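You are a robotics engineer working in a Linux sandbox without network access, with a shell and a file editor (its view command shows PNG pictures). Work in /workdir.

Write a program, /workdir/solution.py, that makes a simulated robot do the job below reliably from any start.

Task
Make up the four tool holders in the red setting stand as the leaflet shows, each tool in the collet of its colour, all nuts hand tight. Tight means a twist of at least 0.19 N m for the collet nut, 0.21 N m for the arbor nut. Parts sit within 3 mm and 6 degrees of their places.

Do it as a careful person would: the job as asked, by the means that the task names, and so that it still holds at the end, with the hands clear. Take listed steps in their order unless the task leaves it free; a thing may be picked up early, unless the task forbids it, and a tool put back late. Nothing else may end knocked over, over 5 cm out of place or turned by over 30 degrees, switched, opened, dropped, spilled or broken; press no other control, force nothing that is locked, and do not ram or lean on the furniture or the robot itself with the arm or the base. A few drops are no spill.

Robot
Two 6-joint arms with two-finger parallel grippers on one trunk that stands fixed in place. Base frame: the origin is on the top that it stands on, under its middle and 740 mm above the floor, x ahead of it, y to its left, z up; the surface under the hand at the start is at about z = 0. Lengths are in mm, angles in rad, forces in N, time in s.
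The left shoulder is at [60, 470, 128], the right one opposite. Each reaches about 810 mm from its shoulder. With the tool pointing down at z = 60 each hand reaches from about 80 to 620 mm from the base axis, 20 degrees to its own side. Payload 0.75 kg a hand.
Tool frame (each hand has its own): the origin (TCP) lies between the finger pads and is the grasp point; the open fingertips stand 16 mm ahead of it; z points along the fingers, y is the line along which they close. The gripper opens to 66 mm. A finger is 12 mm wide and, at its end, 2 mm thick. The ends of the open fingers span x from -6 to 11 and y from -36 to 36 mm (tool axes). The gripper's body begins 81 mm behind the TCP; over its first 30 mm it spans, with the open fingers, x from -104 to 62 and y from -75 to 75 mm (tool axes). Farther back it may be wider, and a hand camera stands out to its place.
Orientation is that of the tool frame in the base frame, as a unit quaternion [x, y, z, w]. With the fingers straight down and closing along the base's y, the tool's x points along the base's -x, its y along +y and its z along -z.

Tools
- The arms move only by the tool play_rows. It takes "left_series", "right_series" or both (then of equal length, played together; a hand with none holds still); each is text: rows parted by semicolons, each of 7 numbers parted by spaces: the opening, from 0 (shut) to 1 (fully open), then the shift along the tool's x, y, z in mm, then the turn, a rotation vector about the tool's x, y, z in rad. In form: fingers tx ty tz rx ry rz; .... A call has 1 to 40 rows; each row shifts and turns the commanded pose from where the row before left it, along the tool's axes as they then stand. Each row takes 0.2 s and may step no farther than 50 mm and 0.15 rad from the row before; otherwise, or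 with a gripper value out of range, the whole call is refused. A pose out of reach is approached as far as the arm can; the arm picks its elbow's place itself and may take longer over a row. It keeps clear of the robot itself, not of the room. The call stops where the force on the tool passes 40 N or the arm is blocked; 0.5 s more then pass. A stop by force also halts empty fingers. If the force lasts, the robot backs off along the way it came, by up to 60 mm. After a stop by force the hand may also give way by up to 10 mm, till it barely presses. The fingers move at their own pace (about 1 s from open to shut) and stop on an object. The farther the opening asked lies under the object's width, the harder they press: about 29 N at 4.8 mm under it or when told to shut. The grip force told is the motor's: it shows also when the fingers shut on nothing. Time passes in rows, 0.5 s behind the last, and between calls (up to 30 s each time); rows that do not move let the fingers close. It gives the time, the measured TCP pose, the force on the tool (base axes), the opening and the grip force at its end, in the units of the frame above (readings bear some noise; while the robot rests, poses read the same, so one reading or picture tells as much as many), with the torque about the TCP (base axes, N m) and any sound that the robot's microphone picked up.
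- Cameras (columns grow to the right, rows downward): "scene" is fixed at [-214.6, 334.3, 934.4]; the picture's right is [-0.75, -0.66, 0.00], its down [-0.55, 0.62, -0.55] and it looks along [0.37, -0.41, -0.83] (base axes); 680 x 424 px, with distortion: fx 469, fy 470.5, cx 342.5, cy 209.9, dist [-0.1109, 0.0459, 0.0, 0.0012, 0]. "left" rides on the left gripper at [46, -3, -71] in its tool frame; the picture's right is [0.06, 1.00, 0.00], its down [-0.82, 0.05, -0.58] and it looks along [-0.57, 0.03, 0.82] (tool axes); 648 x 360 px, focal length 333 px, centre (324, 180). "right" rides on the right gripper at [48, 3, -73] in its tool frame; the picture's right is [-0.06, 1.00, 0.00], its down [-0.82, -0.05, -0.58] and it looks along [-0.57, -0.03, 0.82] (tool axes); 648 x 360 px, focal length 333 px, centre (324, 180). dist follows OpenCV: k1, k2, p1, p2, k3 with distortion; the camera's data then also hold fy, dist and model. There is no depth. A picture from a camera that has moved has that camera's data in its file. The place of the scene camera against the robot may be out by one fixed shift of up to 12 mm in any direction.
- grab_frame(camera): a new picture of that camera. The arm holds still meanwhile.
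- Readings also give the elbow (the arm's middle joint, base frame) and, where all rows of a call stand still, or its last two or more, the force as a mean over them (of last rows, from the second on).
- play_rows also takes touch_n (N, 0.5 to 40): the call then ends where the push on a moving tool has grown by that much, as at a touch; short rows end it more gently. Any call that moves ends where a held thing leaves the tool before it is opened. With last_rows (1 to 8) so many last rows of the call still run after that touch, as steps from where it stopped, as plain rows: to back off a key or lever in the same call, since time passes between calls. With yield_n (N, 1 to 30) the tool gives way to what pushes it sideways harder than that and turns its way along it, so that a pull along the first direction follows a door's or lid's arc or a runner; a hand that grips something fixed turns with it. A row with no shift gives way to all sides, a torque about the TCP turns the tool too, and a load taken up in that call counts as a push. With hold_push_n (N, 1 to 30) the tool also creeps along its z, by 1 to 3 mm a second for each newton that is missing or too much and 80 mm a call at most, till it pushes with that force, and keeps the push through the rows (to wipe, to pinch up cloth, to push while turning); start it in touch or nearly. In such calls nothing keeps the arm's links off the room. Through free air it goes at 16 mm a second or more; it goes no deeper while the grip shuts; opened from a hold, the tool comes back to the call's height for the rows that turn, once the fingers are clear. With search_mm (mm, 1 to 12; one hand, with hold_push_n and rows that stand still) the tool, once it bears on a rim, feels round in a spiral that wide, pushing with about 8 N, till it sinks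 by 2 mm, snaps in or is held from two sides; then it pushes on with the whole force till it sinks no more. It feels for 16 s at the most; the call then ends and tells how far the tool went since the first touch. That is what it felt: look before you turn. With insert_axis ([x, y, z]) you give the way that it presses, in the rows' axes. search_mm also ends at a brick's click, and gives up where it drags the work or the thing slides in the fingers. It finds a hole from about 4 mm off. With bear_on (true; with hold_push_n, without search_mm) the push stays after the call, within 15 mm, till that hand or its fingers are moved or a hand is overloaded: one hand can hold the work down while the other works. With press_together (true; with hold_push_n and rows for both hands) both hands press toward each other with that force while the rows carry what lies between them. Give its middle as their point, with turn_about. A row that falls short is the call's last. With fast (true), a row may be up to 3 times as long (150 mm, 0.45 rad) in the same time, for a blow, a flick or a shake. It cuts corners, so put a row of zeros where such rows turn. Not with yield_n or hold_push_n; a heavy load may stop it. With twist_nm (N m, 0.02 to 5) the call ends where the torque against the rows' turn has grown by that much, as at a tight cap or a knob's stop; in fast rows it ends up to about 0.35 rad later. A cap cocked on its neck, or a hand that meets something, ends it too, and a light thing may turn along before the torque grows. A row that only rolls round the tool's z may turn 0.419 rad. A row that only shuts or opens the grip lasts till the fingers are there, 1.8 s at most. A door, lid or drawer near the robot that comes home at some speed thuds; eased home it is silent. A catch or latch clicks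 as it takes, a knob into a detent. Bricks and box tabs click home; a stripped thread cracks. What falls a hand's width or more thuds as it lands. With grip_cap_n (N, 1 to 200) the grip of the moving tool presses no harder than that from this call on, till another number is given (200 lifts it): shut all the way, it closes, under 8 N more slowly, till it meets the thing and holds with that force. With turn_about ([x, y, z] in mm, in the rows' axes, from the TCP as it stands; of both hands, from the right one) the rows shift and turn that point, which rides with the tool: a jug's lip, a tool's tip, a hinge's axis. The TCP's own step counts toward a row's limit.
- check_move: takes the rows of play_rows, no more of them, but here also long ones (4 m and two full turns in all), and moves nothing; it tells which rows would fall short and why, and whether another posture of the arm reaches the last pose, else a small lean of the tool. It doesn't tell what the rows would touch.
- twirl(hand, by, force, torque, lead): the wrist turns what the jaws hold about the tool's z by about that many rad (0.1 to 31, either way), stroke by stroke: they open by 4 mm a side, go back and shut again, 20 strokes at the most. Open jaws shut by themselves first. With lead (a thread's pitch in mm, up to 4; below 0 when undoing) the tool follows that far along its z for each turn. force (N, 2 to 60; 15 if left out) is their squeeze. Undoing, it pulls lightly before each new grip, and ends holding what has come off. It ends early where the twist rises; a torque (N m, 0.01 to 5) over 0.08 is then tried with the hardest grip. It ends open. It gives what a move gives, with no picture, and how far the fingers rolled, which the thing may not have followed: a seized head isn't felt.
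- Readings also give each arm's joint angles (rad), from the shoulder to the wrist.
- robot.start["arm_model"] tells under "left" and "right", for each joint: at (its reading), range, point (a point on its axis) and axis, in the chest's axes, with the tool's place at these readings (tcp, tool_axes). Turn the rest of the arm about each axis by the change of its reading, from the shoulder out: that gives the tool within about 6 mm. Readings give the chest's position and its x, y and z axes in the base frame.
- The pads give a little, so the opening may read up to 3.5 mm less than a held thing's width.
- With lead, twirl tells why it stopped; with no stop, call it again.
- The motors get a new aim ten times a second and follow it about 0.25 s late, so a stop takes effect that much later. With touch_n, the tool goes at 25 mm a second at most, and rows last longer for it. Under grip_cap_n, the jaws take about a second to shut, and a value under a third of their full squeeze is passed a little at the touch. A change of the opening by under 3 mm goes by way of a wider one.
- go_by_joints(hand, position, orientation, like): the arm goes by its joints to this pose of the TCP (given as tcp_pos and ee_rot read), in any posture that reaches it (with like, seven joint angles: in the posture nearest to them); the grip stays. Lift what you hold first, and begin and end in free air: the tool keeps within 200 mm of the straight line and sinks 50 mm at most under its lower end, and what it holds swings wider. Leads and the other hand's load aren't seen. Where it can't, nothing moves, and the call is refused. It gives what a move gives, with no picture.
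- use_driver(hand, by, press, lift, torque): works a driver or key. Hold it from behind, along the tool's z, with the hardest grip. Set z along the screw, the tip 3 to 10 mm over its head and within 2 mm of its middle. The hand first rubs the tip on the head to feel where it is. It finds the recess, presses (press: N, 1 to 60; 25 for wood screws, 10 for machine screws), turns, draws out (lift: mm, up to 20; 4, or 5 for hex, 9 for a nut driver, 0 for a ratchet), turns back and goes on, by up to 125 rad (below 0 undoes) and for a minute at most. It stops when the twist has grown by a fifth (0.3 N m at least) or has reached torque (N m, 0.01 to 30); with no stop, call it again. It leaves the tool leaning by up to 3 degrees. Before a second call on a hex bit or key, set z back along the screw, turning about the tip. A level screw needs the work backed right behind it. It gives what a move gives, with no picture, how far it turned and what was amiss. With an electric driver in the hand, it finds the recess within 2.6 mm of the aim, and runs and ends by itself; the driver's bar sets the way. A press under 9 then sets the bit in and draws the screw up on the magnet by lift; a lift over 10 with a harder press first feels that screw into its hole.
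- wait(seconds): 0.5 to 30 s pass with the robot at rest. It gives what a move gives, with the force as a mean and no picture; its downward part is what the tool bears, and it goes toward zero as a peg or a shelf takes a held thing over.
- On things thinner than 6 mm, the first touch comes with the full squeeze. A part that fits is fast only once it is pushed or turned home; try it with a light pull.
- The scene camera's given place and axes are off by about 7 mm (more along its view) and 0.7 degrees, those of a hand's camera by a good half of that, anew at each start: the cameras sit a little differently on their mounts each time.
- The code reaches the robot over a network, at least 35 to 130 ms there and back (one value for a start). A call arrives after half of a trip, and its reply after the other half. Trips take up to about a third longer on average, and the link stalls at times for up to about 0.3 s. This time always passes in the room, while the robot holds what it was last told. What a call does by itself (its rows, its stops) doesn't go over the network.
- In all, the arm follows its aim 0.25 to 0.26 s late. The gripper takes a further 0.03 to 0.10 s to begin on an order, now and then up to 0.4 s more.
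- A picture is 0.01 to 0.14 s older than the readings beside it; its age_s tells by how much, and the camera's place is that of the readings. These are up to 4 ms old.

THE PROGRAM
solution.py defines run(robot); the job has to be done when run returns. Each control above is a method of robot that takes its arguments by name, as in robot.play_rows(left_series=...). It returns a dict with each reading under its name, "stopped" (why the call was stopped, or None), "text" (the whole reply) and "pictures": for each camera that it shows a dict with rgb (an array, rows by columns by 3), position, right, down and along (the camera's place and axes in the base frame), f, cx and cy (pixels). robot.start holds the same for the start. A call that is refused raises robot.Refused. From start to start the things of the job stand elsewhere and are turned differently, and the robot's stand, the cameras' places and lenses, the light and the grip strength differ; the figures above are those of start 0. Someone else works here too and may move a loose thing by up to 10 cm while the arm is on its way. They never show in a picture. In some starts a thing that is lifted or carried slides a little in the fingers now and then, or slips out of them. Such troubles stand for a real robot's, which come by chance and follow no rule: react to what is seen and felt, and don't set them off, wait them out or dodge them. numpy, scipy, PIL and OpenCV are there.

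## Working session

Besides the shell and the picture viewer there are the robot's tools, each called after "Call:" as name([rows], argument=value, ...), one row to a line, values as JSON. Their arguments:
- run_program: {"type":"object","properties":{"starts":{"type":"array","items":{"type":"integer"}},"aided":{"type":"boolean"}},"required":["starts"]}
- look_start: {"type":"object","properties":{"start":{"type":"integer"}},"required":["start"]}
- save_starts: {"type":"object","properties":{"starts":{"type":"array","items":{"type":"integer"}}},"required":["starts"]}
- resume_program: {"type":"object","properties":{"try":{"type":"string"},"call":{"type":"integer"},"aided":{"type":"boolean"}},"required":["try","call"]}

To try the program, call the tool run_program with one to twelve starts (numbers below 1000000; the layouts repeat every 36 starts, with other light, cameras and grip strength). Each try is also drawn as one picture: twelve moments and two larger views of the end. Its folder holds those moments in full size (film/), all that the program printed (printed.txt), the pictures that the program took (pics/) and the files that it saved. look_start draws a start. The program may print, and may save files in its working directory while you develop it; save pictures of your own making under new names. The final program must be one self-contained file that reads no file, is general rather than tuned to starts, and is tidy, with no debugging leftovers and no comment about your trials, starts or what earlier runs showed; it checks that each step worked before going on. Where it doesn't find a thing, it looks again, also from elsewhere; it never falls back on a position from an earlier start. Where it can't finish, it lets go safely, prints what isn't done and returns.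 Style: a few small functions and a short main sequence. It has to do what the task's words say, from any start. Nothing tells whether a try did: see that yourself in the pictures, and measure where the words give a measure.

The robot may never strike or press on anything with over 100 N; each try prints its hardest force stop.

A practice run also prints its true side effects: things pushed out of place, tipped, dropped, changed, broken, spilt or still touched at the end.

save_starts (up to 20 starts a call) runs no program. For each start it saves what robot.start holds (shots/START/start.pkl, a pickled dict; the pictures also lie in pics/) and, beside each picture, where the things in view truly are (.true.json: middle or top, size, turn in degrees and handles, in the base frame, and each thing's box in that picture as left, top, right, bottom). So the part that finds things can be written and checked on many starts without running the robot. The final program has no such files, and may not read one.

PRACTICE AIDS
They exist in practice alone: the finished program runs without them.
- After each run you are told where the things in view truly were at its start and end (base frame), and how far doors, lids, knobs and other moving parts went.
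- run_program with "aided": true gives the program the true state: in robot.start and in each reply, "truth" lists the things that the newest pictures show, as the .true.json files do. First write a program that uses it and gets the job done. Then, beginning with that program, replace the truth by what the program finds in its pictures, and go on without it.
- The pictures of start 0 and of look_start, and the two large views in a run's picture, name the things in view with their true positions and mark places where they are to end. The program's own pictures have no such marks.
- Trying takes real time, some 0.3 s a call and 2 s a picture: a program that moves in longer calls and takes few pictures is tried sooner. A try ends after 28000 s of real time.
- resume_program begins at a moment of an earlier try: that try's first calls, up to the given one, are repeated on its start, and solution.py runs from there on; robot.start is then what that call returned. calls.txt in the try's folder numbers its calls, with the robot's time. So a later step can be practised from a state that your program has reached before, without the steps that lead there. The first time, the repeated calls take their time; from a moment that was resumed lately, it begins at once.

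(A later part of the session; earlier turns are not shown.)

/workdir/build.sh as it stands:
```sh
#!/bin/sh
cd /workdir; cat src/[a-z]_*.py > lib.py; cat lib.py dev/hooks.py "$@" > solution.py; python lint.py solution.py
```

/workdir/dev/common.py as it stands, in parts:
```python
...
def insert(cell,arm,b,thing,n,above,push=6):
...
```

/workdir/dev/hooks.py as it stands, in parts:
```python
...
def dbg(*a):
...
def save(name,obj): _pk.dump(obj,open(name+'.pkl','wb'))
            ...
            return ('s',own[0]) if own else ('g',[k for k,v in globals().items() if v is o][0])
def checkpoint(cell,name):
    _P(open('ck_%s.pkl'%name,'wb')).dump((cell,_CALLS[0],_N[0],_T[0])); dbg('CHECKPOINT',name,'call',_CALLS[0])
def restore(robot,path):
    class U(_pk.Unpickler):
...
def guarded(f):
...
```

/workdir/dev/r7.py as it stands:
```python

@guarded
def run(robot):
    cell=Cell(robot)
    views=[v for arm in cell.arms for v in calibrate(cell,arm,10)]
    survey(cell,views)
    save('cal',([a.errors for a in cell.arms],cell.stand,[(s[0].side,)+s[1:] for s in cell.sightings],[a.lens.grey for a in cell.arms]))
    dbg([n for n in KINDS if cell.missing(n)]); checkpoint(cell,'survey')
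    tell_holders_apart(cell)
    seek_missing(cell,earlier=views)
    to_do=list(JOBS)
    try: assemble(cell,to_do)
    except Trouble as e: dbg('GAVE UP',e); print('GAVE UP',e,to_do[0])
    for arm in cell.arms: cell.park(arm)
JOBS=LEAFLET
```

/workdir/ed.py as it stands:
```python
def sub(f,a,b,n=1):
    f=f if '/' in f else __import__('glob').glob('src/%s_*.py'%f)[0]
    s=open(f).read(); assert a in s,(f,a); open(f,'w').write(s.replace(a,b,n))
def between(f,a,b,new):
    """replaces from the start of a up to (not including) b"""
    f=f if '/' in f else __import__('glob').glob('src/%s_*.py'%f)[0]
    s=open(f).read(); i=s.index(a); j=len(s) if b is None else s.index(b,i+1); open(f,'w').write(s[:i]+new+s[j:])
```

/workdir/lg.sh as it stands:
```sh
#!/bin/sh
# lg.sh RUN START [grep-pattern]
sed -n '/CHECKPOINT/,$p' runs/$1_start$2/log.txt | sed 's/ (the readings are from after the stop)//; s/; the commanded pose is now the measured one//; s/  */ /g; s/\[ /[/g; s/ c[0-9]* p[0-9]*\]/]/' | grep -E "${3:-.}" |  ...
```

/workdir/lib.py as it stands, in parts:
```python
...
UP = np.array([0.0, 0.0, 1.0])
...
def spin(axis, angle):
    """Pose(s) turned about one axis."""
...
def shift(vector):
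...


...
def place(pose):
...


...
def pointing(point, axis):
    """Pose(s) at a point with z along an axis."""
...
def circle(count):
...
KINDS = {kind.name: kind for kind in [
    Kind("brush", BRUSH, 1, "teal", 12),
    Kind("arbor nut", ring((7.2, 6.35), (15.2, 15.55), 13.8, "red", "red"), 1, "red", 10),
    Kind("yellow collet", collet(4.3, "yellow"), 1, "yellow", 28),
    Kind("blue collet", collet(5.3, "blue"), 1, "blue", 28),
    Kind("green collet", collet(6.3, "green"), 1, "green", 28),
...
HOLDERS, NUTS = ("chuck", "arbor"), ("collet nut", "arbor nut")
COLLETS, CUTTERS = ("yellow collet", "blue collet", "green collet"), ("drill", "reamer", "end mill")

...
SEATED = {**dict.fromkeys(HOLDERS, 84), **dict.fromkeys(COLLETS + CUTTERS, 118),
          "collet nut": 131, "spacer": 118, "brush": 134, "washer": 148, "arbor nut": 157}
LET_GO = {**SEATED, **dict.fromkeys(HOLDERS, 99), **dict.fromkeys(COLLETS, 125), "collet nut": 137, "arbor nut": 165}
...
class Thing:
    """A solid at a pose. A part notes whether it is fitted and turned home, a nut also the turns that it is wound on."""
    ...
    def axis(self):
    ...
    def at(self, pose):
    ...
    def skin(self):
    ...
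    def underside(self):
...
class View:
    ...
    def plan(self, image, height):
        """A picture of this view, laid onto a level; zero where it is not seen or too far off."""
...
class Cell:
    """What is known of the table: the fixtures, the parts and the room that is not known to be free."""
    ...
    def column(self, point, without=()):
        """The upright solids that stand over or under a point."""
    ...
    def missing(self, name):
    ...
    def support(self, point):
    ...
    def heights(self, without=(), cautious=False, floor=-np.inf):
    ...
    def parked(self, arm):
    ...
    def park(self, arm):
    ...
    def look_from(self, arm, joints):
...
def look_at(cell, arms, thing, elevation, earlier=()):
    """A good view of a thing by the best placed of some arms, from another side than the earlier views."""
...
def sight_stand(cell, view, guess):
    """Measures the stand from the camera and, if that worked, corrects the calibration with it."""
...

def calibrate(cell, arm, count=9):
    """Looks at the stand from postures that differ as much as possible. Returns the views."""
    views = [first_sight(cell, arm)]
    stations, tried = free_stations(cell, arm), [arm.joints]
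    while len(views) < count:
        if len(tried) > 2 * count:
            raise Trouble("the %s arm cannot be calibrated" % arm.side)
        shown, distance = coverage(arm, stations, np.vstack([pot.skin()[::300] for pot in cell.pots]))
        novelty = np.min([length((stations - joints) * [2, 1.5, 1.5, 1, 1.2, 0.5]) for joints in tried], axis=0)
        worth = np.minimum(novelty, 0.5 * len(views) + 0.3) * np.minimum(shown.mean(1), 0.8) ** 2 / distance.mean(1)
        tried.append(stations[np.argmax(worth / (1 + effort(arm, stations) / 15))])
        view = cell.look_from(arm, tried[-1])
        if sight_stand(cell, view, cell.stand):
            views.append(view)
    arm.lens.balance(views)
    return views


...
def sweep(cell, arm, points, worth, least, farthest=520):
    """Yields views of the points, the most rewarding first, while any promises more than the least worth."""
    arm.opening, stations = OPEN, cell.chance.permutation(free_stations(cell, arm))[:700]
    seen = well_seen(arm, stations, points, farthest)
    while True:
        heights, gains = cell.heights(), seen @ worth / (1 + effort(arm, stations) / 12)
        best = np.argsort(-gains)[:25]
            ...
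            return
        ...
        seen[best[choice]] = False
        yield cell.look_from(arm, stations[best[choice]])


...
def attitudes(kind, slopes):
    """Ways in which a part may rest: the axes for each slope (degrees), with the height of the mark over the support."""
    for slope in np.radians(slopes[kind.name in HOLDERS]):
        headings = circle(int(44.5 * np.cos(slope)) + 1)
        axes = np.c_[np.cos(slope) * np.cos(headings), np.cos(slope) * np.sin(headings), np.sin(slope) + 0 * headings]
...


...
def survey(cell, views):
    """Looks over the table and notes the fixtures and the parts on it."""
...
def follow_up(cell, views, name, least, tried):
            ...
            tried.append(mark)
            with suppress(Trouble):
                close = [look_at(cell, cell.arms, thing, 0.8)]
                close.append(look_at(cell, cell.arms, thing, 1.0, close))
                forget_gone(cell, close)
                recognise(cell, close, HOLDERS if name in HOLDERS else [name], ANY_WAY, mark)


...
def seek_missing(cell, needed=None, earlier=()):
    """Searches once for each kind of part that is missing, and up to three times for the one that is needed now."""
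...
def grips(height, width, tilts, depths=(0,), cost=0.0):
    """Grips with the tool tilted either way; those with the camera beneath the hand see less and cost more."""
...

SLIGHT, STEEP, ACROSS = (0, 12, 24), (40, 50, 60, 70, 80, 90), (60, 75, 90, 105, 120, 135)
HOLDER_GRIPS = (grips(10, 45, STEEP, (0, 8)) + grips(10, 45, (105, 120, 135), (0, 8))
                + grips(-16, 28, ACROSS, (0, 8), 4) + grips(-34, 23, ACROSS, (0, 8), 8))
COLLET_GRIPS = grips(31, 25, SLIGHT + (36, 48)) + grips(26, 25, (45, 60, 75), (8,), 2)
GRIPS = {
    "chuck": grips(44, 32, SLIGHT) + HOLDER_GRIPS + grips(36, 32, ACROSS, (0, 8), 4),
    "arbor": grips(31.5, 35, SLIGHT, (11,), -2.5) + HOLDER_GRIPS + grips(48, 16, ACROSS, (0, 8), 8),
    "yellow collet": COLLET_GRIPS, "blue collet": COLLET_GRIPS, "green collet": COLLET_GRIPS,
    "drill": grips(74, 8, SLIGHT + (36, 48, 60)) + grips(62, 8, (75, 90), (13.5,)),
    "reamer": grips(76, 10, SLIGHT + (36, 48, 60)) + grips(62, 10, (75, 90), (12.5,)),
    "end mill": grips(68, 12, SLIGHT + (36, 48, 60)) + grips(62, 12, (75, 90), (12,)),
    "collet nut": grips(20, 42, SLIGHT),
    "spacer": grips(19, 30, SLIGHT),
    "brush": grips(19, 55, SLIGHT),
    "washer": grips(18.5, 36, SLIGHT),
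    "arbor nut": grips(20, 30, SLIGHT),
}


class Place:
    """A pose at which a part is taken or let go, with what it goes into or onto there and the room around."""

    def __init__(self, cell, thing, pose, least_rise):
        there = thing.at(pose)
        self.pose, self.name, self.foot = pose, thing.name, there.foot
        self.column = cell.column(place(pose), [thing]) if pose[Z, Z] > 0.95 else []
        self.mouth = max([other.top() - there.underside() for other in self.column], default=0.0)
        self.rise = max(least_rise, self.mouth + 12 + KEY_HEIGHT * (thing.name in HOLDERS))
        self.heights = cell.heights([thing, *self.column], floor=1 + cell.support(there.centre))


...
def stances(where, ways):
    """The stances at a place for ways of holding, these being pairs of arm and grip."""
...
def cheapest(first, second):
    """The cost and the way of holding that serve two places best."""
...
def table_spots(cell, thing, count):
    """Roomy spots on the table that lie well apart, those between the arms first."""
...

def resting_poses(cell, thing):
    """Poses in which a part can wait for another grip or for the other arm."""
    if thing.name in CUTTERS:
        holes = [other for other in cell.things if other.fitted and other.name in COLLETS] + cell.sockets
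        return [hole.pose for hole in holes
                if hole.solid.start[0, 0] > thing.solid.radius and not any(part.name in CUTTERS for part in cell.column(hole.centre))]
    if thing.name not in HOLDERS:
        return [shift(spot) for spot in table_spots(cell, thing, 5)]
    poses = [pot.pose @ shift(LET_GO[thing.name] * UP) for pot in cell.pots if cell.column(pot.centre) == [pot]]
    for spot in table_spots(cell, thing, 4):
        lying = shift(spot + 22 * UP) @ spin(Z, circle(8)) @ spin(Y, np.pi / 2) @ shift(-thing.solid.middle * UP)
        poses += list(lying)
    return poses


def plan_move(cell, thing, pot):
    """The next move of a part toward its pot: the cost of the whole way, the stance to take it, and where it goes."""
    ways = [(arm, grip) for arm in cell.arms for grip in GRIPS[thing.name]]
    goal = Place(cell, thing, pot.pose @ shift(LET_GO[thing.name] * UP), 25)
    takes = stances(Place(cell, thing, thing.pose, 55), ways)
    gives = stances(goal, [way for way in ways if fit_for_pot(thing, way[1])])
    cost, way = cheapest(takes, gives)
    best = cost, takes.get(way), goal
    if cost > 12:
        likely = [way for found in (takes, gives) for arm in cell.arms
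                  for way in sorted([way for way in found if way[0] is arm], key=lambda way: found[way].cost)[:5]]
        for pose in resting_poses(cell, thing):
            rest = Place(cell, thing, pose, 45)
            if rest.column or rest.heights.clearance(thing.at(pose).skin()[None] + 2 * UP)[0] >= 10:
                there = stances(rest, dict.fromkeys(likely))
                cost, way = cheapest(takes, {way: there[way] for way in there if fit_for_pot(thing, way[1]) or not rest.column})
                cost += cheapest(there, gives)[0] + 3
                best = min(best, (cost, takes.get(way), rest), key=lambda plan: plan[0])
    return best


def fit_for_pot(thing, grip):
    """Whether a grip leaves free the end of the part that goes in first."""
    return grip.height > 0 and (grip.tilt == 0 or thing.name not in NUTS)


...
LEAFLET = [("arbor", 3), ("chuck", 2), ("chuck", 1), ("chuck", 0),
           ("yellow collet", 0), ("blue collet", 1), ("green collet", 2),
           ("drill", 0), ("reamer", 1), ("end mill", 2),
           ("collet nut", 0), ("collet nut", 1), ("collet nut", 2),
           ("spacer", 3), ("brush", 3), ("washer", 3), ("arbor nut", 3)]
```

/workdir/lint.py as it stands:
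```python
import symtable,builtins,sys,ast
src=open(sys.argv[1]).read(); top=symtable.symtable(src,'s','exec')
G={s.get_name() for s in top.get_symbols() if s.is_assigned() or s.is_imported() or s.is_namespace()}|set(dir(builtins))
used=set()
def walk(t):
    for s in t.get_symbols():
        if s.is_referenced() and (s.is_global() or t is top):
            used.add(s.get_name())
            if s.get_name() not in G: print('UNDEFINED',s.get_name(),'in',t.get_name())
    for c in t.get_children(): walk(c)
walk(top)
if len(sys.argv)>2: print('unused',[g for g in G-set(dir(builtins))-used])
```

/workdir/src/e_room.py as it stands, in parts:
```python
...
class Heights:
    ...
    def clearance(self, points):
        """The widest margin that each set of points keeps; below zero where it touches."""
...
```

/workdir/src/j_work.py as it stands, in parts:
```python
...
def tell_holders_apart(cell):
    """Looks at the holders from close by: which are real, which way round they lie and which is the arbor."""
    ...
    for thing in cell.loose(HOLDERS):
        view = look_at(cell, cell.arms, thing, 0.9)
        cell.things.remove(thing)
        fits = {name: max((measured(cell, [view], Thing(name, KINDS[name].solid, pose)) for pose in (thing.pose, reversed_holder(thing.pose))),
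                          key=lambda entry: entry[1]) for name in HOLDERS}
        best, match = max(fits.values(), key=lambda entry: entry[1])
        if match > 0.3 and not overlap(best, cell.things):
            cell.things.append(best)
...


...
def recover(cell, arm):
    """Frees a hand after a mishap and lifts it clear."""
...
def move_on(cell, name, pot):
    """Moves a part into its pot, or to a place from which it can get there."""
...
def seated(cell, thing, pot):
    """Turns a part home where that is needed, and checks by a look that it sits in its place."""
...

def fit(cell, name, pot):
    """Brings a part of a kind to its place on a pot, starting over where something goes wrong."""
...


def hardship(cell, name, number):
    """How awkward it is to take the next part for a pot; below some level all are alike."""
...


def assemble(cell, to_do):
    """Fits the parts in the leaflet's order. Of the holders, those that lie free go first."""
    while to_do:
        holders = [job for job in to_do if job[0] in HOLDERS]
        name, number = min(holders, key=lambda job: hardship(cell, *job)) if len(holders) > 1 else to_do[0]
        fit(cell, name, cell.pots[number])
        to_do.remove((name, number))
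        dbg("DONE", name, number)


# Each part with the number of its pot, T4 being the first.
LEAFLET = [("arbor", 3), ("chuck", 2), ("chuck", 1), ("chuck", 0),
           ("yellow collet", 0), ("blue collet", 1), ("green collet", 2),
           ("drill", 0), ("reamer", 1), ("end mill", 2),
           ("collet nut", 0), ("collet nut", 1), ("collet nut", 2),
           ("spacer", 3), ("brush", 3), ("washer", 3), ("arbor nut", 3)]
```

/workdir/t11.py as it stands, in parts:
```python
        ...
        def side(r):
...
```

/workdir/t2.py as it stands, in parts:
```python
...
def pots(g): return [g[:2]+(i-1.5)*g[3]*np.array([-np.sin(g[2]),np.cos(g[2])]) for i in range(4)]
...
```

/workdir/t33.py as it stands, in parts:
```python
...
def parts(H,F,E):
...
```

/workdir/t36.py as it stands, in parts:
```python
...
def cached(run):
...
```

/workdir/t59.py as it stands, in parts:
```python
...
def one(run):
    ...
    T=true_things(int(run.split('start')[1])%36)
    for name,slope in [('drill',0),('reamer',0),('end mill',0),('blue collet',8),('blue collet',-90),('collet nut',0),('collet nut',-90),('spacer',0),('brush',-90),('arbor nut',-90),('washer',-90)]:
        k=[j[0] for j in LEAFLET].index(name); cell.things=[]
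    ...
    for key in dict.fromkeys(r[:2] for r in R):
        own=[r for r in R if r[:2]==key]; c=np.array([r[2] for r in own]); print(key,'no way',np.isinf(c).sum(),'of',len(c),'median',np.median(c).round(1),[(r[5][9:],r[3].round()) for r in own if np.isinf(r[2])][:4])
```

```bash
cd /workdir && cat > tmp/e63.py <<'E'
import sys; sys.path.insert(0,'.')
from ed import *
between('i','SLIGHT, STEEP, ACROSS =','class Place:','''SLIGHT, STEEP, ACROSS = (0, 12, 24), (40, 50, 60, 70, 80, 90), (60, 75, 90, 105, 120, 135)
SLANT, OVER = (35, 45, 55), (125, 135, 145)   # these set a fallen part upright, a quarter turn at a time
HOLDER_GRIPS = (grips(10, 45, STEEP, (0, 8)) + grips(10, 45, (105, 120, 135), (0, 8))
                + grips(-16, 28, ACROSS, (0, 8), 4) + grips(-34, 23, ACROSS, (0, 8), 8))
COLLET_GRIPS = (grips(31, 25, SLIGHT + (36, 48)) + grips(26, 25, (45, 60, 75, 90), (8,), 2)
                + grips(26, 25, (35, 45), (11,), 3) + grips(16, 23, (105,) + OVER, (11,), 4))


def cutter_grips(height, width):
    """Grips on a standing cutter, and those with the very fingertips for one that lies."""
    return (grips(height, width, SLIGHT + (36, 48, 60)) + grips(62, width, (75, 90), (17.5 - width / 2,))
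            + grips(62, width, (60, 105), (20 - width / 2,), 2))


GRIPS = {
    "chuck": grips(44, 32, SLIGHT) + HOLDER_GRIPS + grips(36, 32, ACROSS, (0, 8), 4),
    "arbor": grips(31.5, 35, SLIGHT, (11,), -2.5) + HOLDER_GRIPS + grips(48, 16, ACROSS, (0, 8), 8),
    **dict.fromkeys(COLLETS, COLLET_GRIPS),
    "drill": cutter_grips(74, 8), "reamer": cutter_grips(76, 10), "end mill": cutter_grips(68, 12),
    "collet nut": grips(20, 42, SLIGHT) + grips(14, 42, SLANT, (8,), 4) + grips(8, 42, OVER, (8,), 4),
    "spacer": grips(19, 30, SLIGHT) + grips(11, 30, SLANT, (10,), 4),
    "brush": grips(19, 55, SLIGHT) + grips(10, 55, SLANT, (11,), 4),
    "washer": grips(18.5, 36, SLIGHT) + grips(7.5, 36, SLANT, (14,), 4),
    "arbor nut": grips(20, 30, SLIGHT) + grips(10, 30, SLANT, (11,), 4),
}


''')
between('i','def resting_poses(','def fit_for_pot','''def resting_poses(cell, thing):
    """Poses in which a part can wait for another grip or for the other arm."""
    spots = table_spots(cell, thing, 5)
    if thing.name in CUTTERS:
        holes = [other for other in cell.things if other.fitted and other.name in COLLETS] + cell.sockets
        poses = [hole.pose for hole in holes
                 if hole.solid.start[0, 0] > thing.solid.radius and not any(part.name in CUTTERS for part in cell.column(hole.centre))]
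    elif thing.name in HOLDERS:
        poses = [pot.pose @ shift(LET_GO[thing.name] * UP) for pot in cell.pots if cell.column(pot.centre) == [pot]]
    else:
        poses = list(map(shift, spots))
    if thing.name in HOLDERS or thing.pose is not None and thing.axis[Z] < 0.7:
        for spot in spots[:4]:
            poses += list(shift(spot + thing.solid.radius * UP) @ spin(Z, circle(8)) @ spin(Y, np.pi / 2) @ shift(-thing.solid.middle * UP))
    return poses


def plan_move(cell, thing, pot):
    """The next move of a part toward its pot: the cost of the whole way, the stance to take it, and where it goes."""
    ways = [(arm, grip) for arm in cell.arms for grip in GRIPS[thing.name]]
    goal = Place(cell, thing, pot.pose @ shift(LET_GO[thing.name] * UP), 25)
    takes = stances(Place(cell, thing, thing.pose, 55), ways)
    gives = stances(goal, [way for way in ways if fit_for_pot(thing, way[1])])
    cost, way = cheapest(takes, gives)
    best = cost, takes.get(way), goal
    if cost > 12 and takes:
        likely = [way for found in (takes, gives) for arm in cell.arms
                  for way in sorted([way for way in found if way[0] is arm], key=lambda way: found[way].cost)[:6]]
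        for pose in resting_poses(cell, thing):
            rest = Place(cell, thing, pose, 45)
            if rest.column or rest.heights.clearance(thing.at(pose).skin()[None] + 2 * UP)[0] >= 10:
                there = stances(rest, dict.fromkeys(likely))
                cost, way = cheapest(takes, {way: there[way] for way in there if fit_for_pot(thing, way[1]) or not rest.column})
                cost += 3 + min(cheapest(there, gives)[0], 60 - 20 * pose[Z, Z])
                best = min(best, (cost, takes.get(way), rest), key=lambda plan: plan[0])
    return best


''')
sub('b','''COLLETS, CUTTERS = (''','''EITHER_WAY_UP = ("spacer", "brush", "washer", "arbor nut")
COLLETS, CUTTERS = (''')
sub('h','''    for slope in np.radians(slopes[kind.name in HOLDERS]):
''','''    for slope in np.radians([slope for slope in slopes[kind.name in HOLDERS] if slope >= 0 or kind.name not in EITHER_WAY_UP]):
''')
E
python tmp/e63.py; ./build.sh dev/r7.py | grep -v "in top"; sed -i "s/,('brush',-90),('arbor nut',-90),('washer',-90)/,('brush',0),('arbor nut',0),('washer',0)/; s/'median',np.median(c).round(1),/'far',(c>43).sum()-np.isinf(c).sum(),'median',np.median(c).round(1),/" t59.py; time OMP_NUM_THREADS=1 OPENBLAS_NUM_THREADS=1 python t59.py
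```

```text
('drill', 0) no way 1 of 30 far 3 median 14.6 [('9', array([214., 143.,   4.]))]
('reamer', 0) no way 0 of 30 far 2 median 13.6 []
('end mill', 0) no way 2 of 30 far 7 median 14.5 [('9', array([ 121., -349.,    6.])), ('14', array([ 102., -332.,    6.]))]
('blue collet', 8) no way 4 of 30 far 0 median 13.6 [('9', array([ 441., -185.,   11.])), ('13', array([ 198., -425.,   11.])), ('14', array([ 198., -390.,   11.])), ('16', array([352., -70.,  11.]))]
('blue collet', -90) no way 0 of 30 far 16 median 63.6 []
('collet nut', 0) no way 1 of 30 far 9 median 22.0 [('9', array([285., 333.,  21.]))]
('collet nut', -90) no way 0 of 30 far 30 median 82.0 []
('spacer', 0) no way 15 of 30 far 0 median inf [('9', array([418., 160.,  15.])), ('9', array([108., 294.,  15.])), ('13', array([201., 350.,  15.])), ('14', array([101., 291.,  15.]))]
('brush', 0) no way 5 of 30 far 0 median 20.2 [('9', array([189., 136.,  27.])), ('13', array([ 440., -137.,   27.])), ('15', array([ 226., -165.,   27.])), ('16', array([408.,  38.,  27.]))]
('arbor nut', 0) no way 10 of 30 far 1 median 28.4 [('9', array([ 140., -222.,   15.])), ('9', array([384.,  19.,  15.])), ('9', array([273., -88.,  15.])), ('15', array([368.,  24.,  15.]))]
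('washer', 0) no way 3 of 30 far 1 median 22.4 [('15', array([ 403., -102.,   17.])), ('15', array([ 413., -206.,   17.])), ('16', array([361., 112.,  17.]))]
real	3m10.745s
user	6m1.577s
sys	0m1.925s
```

```bash
cd /workdir && cat > t60.py <<'E'
from t36 import *
cell,sv,_=cached('023_start9'); cell.things=[]
for n,p in LEAFLET[:13]:
    t=Thing(n,KINDS[n].solid,cell.pots[p].pose@shift(SEATED[n]*UP)); t.fitted=True; cell.things.append(t)
print(cell.stand[:2,3],cell.board[:2,3])
for name,c in [('spacer',(418,160)),('spacer',(150,100)),('spacer',(330,-330)),('arbor nut',(150,100)),('blue collet',(441,-185)),('blue collet',(198,-425))]:
  so=KINDS[name].solid
  for a in circle(4):
    s=0.14*(name in COLLETS); c3=np.r_[c,0.]
    t=Thing(name,so,pointing(c3,[np.cos(a),np.sin(a),s])@shift(-so.middle*UP)); t.pose=shift((cell.support(c3)-t.underside()-0.5)*UP)@t.pose; cell.things.append(t)
    ways=[(arm,g) for arm in cell.arms for g in GRIPS[name]]; takes=stances(Place(cell,t,t.pose,55),ways); f=lambda S:' '.join('%s%.0f:%.0f'%(w[0].side[0],np.degrees(w[1].tilt),s.cost) for w,s in S.items() if abs(w[1].tilt)>0.5)
    print(name,c,'%.1f'%a,'takes',f(takes)); cell.things.remove(t)
  p=resting_poses(cell,t)[0]; print('   rest',place(p),f(stances(Place(cell,t,p,45),ways)))
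E
python t60.py
```

```text
[289.06 129.96] [ 296. -226.]
spacer (418, 160) 0.0 takes 
spacer (418, 160) 1.6 takes l-35:9 l45:12 l-45:9 l55:12 l-55:9
spacer (418, 160) 3.1 takes 
spacer (418, 160) 4.7 takes l45:16 l-45:13 l55:13 l-55:9 r-35:10
   rest [120.   0.   0.] l35:11 l-35:8 l45:12 l-45:9 l55:12 r35:11 r-35:8 r45:12 r55:13
spacer (150, 100) 0.0 takes 
spacer (150, 100) 1.6 takes l-35:10 l45:13 l-45:10 l55:13 l-55:10
spacer (150, 100) 3.1 takes l45:16 l-45:13 l55:13 l-55:10
spacer (150, 100) 4.7 takes l45:12 l55:12 r-35:11 r55:12 r-55:9
   rest [120.   0.   0.] l35:11 l-35:8 l45:12 l-45:9 l55:12 r35:11 r-35:8 r45:12 r55:13
spacer (330, -330) 0.0 takes r35:11 r-35:9 r45:11 r-45:9 r55:11 r-55:9
spacer (330, -330) 1.6 takes r-35:8 r45:11 r-45:8 r55:12 r-55:9
spacer (330, -330) 3.1 takes r-35:9 r45:12 r-45:9 r55:12 r-55:9
spacer (330, -330) 4.7 takes r35:11 r-35:8 r45:11 r-45:9 r55:12 r-55:9
   rest [120.   0.   0.] l35:11 l-35:8 l45:12 l-45:9 l55:12 r35:11 r-35:8 r45:12 r55:13
arbor nut (150, 100) 0.0 takes 
arbor nut (150, 100) 1.6 takes l-35:10 l45:13 l-45:10 l55:13 l-55:10
arbor nut (150, 100) 3.1 takes l-35:16 l45:15 l-45:13 l55:13 l-55:10
arbor nut (150, 100) 4.7 takes l45:12 l-45:12 l55:12 l-55:11 r-35:11 r45:14 r-45:12 r55:13 r-55:9
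   rest [120.   0.   0.] l35:11 l-35:8 l45:12 l-45:9 l55:12 r35:11 r-35:9 r45:12 r55:14
blue collet (441, -185) 0.0 takes r45:10 r-45:11 r60:10 r-60:7 r75:10 r-75:7 r90:8 r-90:8 r45:12 r-45:9 r-105:17
blue collet (441, -185) 1.6 takes 
blue collet (441, -185) 3.1 takes r105:11 r-105:11 r-125:14
blue collet (441, -185) 4.7 takes 
   rest [120.   0.   0.] l36:5 l-36:2 l48:5 l-48:2 l45:9 l-45:6 l60:10 l35:10 l-35:7 l45:11 l-45:8 r36:5 r-36:1 r48:5 r45:9 r-45:15 r60:11 r35:10 r-35:8 r45:11 r-45:12
blue collet (198, -425) 0.0 takes r45:9 r60:10 r75:14 r45:10
blue collet (198, -425) 1.6 takes r-45:98
blue collet (198, -425) 3.1 takes r-105:10 r-125:10
blue collet (198, -425) 4.7 takes 
   rest [120.   0.   0.] l36:5 l-36:2 l48:5 l-48:2 l45:9 l-45:6 l60:10 l35:10 l-35:7 l45:11 l-45:8 r36:5 r-36:1 r48:5 r45:9 r-45:15 r60:11 r35:10 r-35:8 r45:11 r-45:12
```

```bash
cd /workdir && ./lg.sh 023 14 "TROUBLE|SOUND|found|PLAN (chuck|yellow)|gripped (chuck|yellow)|stopped [^N]" 230 | sed -n '17,60p' | grep -v "twist\|found.*nut"; grep -h "leaves\|slip\|left the" runs/0{19,20,21,22,23}*/log.txt | grep CALL | cut -c1-200 | head; for d in runs/0{17,18,19,20,21,22,23}_*; do echo -n "$(basename $d):$(grep -c 'thud' $d/log.txt)/$(grep -c gripped $d/log.txt) "; done
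```

```text
[484.6] gripped chuck left h 44 tilt 0 gap 31.4
[500.7] PLAN yellow collet cost 1.5 take 1.1 from [368.86 139.28 17.06] to [297.2 257.57 125. ] [0. 0. 1.]
[508.4] gripped yellow collet left h 31 tilt -12 gap 23.9
[510.3] TROUBLE the yellow collet has slipped out
[511.1] CALL play_rows [] stopped stopped in row 1 (left hand): the held thing left the tool | F[0.8, -0.5, 0.6] T[0.04, 0.03, -0.03] gap 0.2
[546.5] found yellow collet 0.35 [420.57 25.13 11.89] [0.61 -0.79 0.05]
[550.1] PLAN yellow collet cost 20.2 take 11.1 from [424.03 26.68 13.36] to [200. 0. 0.] [0. 0. 1.]
[560.9] gripped yellow collet right h 26 tilt -45 gap 24.4
[599.8] PLAN yellow collet cost 0.1 take 0.1 from [198.61 -0.89 17.42] to [297.2 257.57 125. ] [0. 0. 1.]
[609.2] gripped yellow collet left h 31 tilt 0 gap 24.2
[746.6] TROUBLE the drill cannot be given as it is held
[749.8] TROUBLE in recover there is no place for the drill
[800.0] found drill 0.49 [129.94 -11.44 3.23] [0.84 0.55 -0.01]
[820.4] TROUBLE the drill cannot be given as it is held
[823.4] TROUBLE in recover there is no place for the drill
[862.7] found drill 0.55 [120.58 12.41 2.4 ] [0.85 0.52 0.04]
[882.6] TROUBLE the drill cannot be given as it is held
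[885.8] TROUBLE in recover there is no place for the drill
[929.6] found drill 0.53 [128.13 -14.76 3.27] [0.85 0.53 0.02]
[1639.3] CALL play_rows ['hold_push_n', 'search_mm', 'insert_axis'] stopped stopped in row 3 (right hand): it sank and bears again, or is held from two sides | the right tool went since the first touch: [-0.3, -0.3, -17.5] F[0.3, 
[ 350.9 c281 p52]   CALL play_rows [] stopped stopped in row 6 (left hand): the held thing left the tool; the commanded pose is now the measured one |  F[-1.1, -1.0, -0.6] T[0.01, -0.03, 0.04] gap 0.0
[ 511.1 c424 p71]   CALL play_rows [] stopped stopped in row 1 (left hand): the held thing left the tool; the commanded pose is now the measured one |  F[0.8, -0.5, 0.6] T[0.04, 0.03, -0.03] gap 0.2
017_start0:0/0 017_start1:0/0 017_start11:0/0 017_start8:0/0 018_start0:0/3 018_start1:0/2 018_start11:0/1 018_start8:0/3 019_start1:0/1 019_start11:0/1 019_start8:0/1 020_start0:1/10 020_start5:0/0 020_start8:0/10 021_start0:0/12 021_start1:0/18 021_start11:0/20 021_start3:0/0 021_start8:0/1 021_start9:0/8 022_start0:0/18 022_start3:0/16 023_start13:0/47 023_start14:0/53 023_start15:0/45 023_start16:0/0 023_start17:0/44 023_start9:0/20 
```

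```bash
cd /workdir && ./lg.sh 023 14 "." 200 | awk -F'[][]' '$2>335 && $2<400' | grep -v "settle\|TRUE" | head -30; echo; ./lg.sh 023 14 "." 200 | awk -F'[][]' '$2>508 && $2<547' | grep -v "settle" | head -20;  grep -c "left the tool" runs/0*/log.txt | grep -v ":0"
```

```text
[335.3] look chuck pic [50] match 0.59 [-2.17 0.96 -0.13] at [346.84 531.04 22.35] [0.15 0.99 -0.03]
[335.3] PLAN chuck cost 9.1 take 5.6 from [345.73 523.88 22.57] to [297.77 172.57 99. ] [0. 0. 1.]
[343.8] look chuck pic [51] match 0.54 [0.68 -0.33 -0.57] at [347.8 530.67 22.13] [0.19 0.98 0.02]
[343.8] look chuck pic [50, 51] match 0.56 [0.79 0.49 -0.21] at [347.77 531.51 22.36] [0.17 0.98 -0. ]
[348.5] gripped chuck left h 10 tilt -40 gap 45.1
[350.9] CALL play_rows [] stopped stopped in row 6 (left hand): the held thing left the tool | F[-1.1, -1.0, -0.6] T[0.01, -0.03, 0.04] gap 0.0
[350.9] TROUBLE the left hand was stopped
[355.7] SEARCH chuck
[359.8] follow up chuck 0.54 [349.83 531.74 26.63]
[366.7] found chuck 0.55 [348.87 518.88 22.24] [0.16 0.99 -0. ]
[376.9] look chuck pic [55] match 0.57 [-0.64 -0.51 0.6 ] at [465.87 569.37 22.41] [0.94 0.33 -0.03]
[376.9] PLAN chuck cost 10.6 take 6.8 from [459.04 566.96 22.66] to [297.77 172.57 99. ] [0. 0. 1.]
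[380.7] look chuck pic [56] match 0.59 [1.3 1.25 -0.96] at [467.14 570.71 21.75] [0.94 0.34 0.01]
[380.7] look chuck pic [55, 56] match 0.53 [0.68 1.02 -0.33] at [466.52 570.47 22.26] [0.94 0.34 -0.01]
[385.5] gripped chuck left h 10 tilt 90 gap 43.2
[387.5] load chuck pic 57 share 0.59 gap 43.2 [0. -0.47 -0.01 0.64 0.19 -0.01]
[387.5] believed [460.04 565.99 77.78] tilt 90.4

[508.4] gripped yellow collet left h 31 tilt -12 gap 23.9
[510.3] TROUBLE the yellow collet has slipped out
[511.1] CALL play_rows [] stopped stopped in row 1 (left hand): the held thing left the tool | F[0.8, -0.5, 0.6] T[0.04, 0.03, -0.03] gap 0.2
[514.7] SEARCH yellow collet
[535.5] follow up yellow collet 0.55 [427.73 18.36 13.1 ]
[546.5] found yellow collet 0.35 [420.57 25.13 11.89] [0.61 -0.79 0.05]
runs/023_start14/log.txt:2
```

```bash
cd /workdir && cat > tmp/e64.py <<'E'
import sys; sys.path.insert(0,'.')
from ed import *
between('j','def fit(cell, name, pot):','def hardship','''def free_hands(cell):
    for arm in cell.arms:
        if not cell.parked(arm) or arm.held is not None:
            recover(cell, arm)


def persist(cell, tries, step, *arguments):
    """Repeats a step till it reports success. After a mishap the hands are freed first."""
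    for _ in range(tries):
        try:
            if step(cell, *arguments):
                return True
        except Trouble as trouble:
            dbg("TROUBLE", trouble)
            print("Starting over:", trouble)
            free_hands(cell)
    return False


def prepare(cell):
    """Calibrates the arms and finds the fixtures and the parts."""
    cell.things = []
    views = [view for arm in cell.arms for view in calibrate(cell, arm)]
    survey(cell, views)
    checkpoint(cell, "survey")
    tell_holders_apart(cell)
    seek_missing(cell, earlier=views)
    return True


def advance(cell, name, pot):
    """Takes a part of a kind one move nearer to its place on a pot. Tells whether one sits there now."""
    if any(seated(cell, thing, pot) for thing in cell.column(pot.centre) if thing.name == name):
        return True
    move_on(cell, name, pot)
    return False


''')
between('j','def assemble(',None,'''def assemble(cell, to_do):
    """Fits the parts in the leaflet's order, as far as it can. Of the holders, those that lie free go first."""
    while to_do:
        holders = [job for job in to_do if job[0] in HOLDERS]
        name, number = min(holders, key=lambda job: hardship(cell, *job)) if len(holders) > 1 else to_do[0]
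        if not persist(cell, 14, advance, name, cell.pots[number]):
            return
        to_do.remove((name, number))
        dbg("DONE", name, number)


def withdraw(cell):
    for arm in cell.arms:
        cell.park(arm)
    return True


# Each part with the number of its pot, T4 being the first.
LEAFLET = [("arbor", 3), ("chuck", 2), ("chuck", 1), ("chuck", 0),
           ("yellow collet", 0), ("blue collet", 1), ("green collet", 2),
           ("drill", 0), ("reamer", 1), ("end mill", 2),
           ("collet nut", 0), ("collet nut", 1), ("collet nut", 2),
           ("spacer", 3), ("brush", 3), ("washer", 3), ("arbor nut", 3)]


def run(robot):
    cell, to_do = Cell(robot), list(LEAFLET)
    if persist(cell, 3, prepare):
        assemble(cell, to_do)
    persist(cell, 3, withdraw)
    if to_do:
        print("Not done:", ", ".join(f"{name} at T{number + 4}" for name, number in to_do))
    else:
        print("All four holders are made up.")
''')
sub('f','def calibrate(cell, arm, count=9):','def calibrate(cell, arm, count=10):')
sub('f','''        view = cell.look_from(arm, tried[-1])
        if sight_stand(cell, view, cell.stand):
            views.append(view)
''','''        with suppress(Trouble):
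            view = cell.look_from(arm, tried[-1])
            if sight_stand(cell, view, cell.stand):
                views.append(view)
''')
sub('f','''        yield cell.look_from(arm, stations[best[choice]])
''','''        with suppress(Trouble):
            yield cell.look_from(arm, stations[best[choice]])
''')
sub('j','''        view = look_at(cell, cell.arms, thing, 0.9)
        cell.things.remove(thing)
''','''        try:
            view = look_at(cell, cell.arms, thing, 0.9)
        except Trouble:
            continue
        cell.things.remove(thing)
''')
# hooks
sub('dev/hooks.py','''def checkpoint(cell,name):
''','''def checkpoint(cell,name):
    save('cal',([a.errors for a in cell.arms],cell.stand,[(s[0].side,)+s[1:] for s in cell.sightings],[a.lens.grey for a in cell.arms])); dbg([n for n in KINDS if cell.missing(n)])
''')
E
python tmp/e64.py; cat > dev/r9.py <<'E'
run=guarded(run)
E
./build.sh dev/r9.py; grep -n "def tell_holders_apart" -A28 src/j_work.py
```

```text
UNDEFINED self in top
UNDEFINED self in top
UNDEFINED points in top
36:def tell_holders_apart(cell):
37-    """Looks at the holders from close by: which are real, which way round they lie and which is the arbor."""
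38-    readings = []
39-    for thing in cell.loose(HOLDERS):
40-        try:
41-            view = look_at(cell, cell.arms, thing, 0.9)
42-        except Trouble:
43-            continue
44-        cell.things.remove(thing)
45-        fits = {name: max((measured(cell, [view], Thing(name, KINDS[name].solid, pose)) for pose in (thing.pose, reversed_holder(thing.pose))),
46-                          key=lambda entry: entry[1]) for name in HOLDERS}
47-        best, match = max(fits.values(), key=lambda entry: entry[1])
48-        if match > 0.3 and not overlap(best, cell.things):
49-            cell.things.append(best)
50-            readings.append((fits["arbor"][1] - fits["chuck"][1], best, fits))
51-    for rank, (lead, best, fits) in enumerate(sorted(readings, key=lambda entry: -entry[0])):
52-        cell.things.remove(best)
53-        name = "arbor" if rank == 0 and (lead > 0 or len(readings) == 4) else "chuck"
54-        cell.things.append(fits[name][0])
55-        dbg("holder", name, "lead %.2f" % lead, fits[name][0].centre)
56-
57-
58-def fit_load(view, arm, starts, doubt):
59-    """The motion of the held part, in the tool's frame, that fits a view best, and the share of its edges found."""
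60-    fits = []
61-    for twist in starts:
62-        start = view.tool @ from_twist(twist)
63-        pose, _, share = fit_edges([view], [arm.held.at(start @ arm.in_hand)], [], start, doubt, NEAR_WINDOWS)
64-        fits.append((inverse(view.tool) @ pose, share - 0.03 * length(twist * [2, 1, 2, 0.1, 0.1, 0.1])))
```

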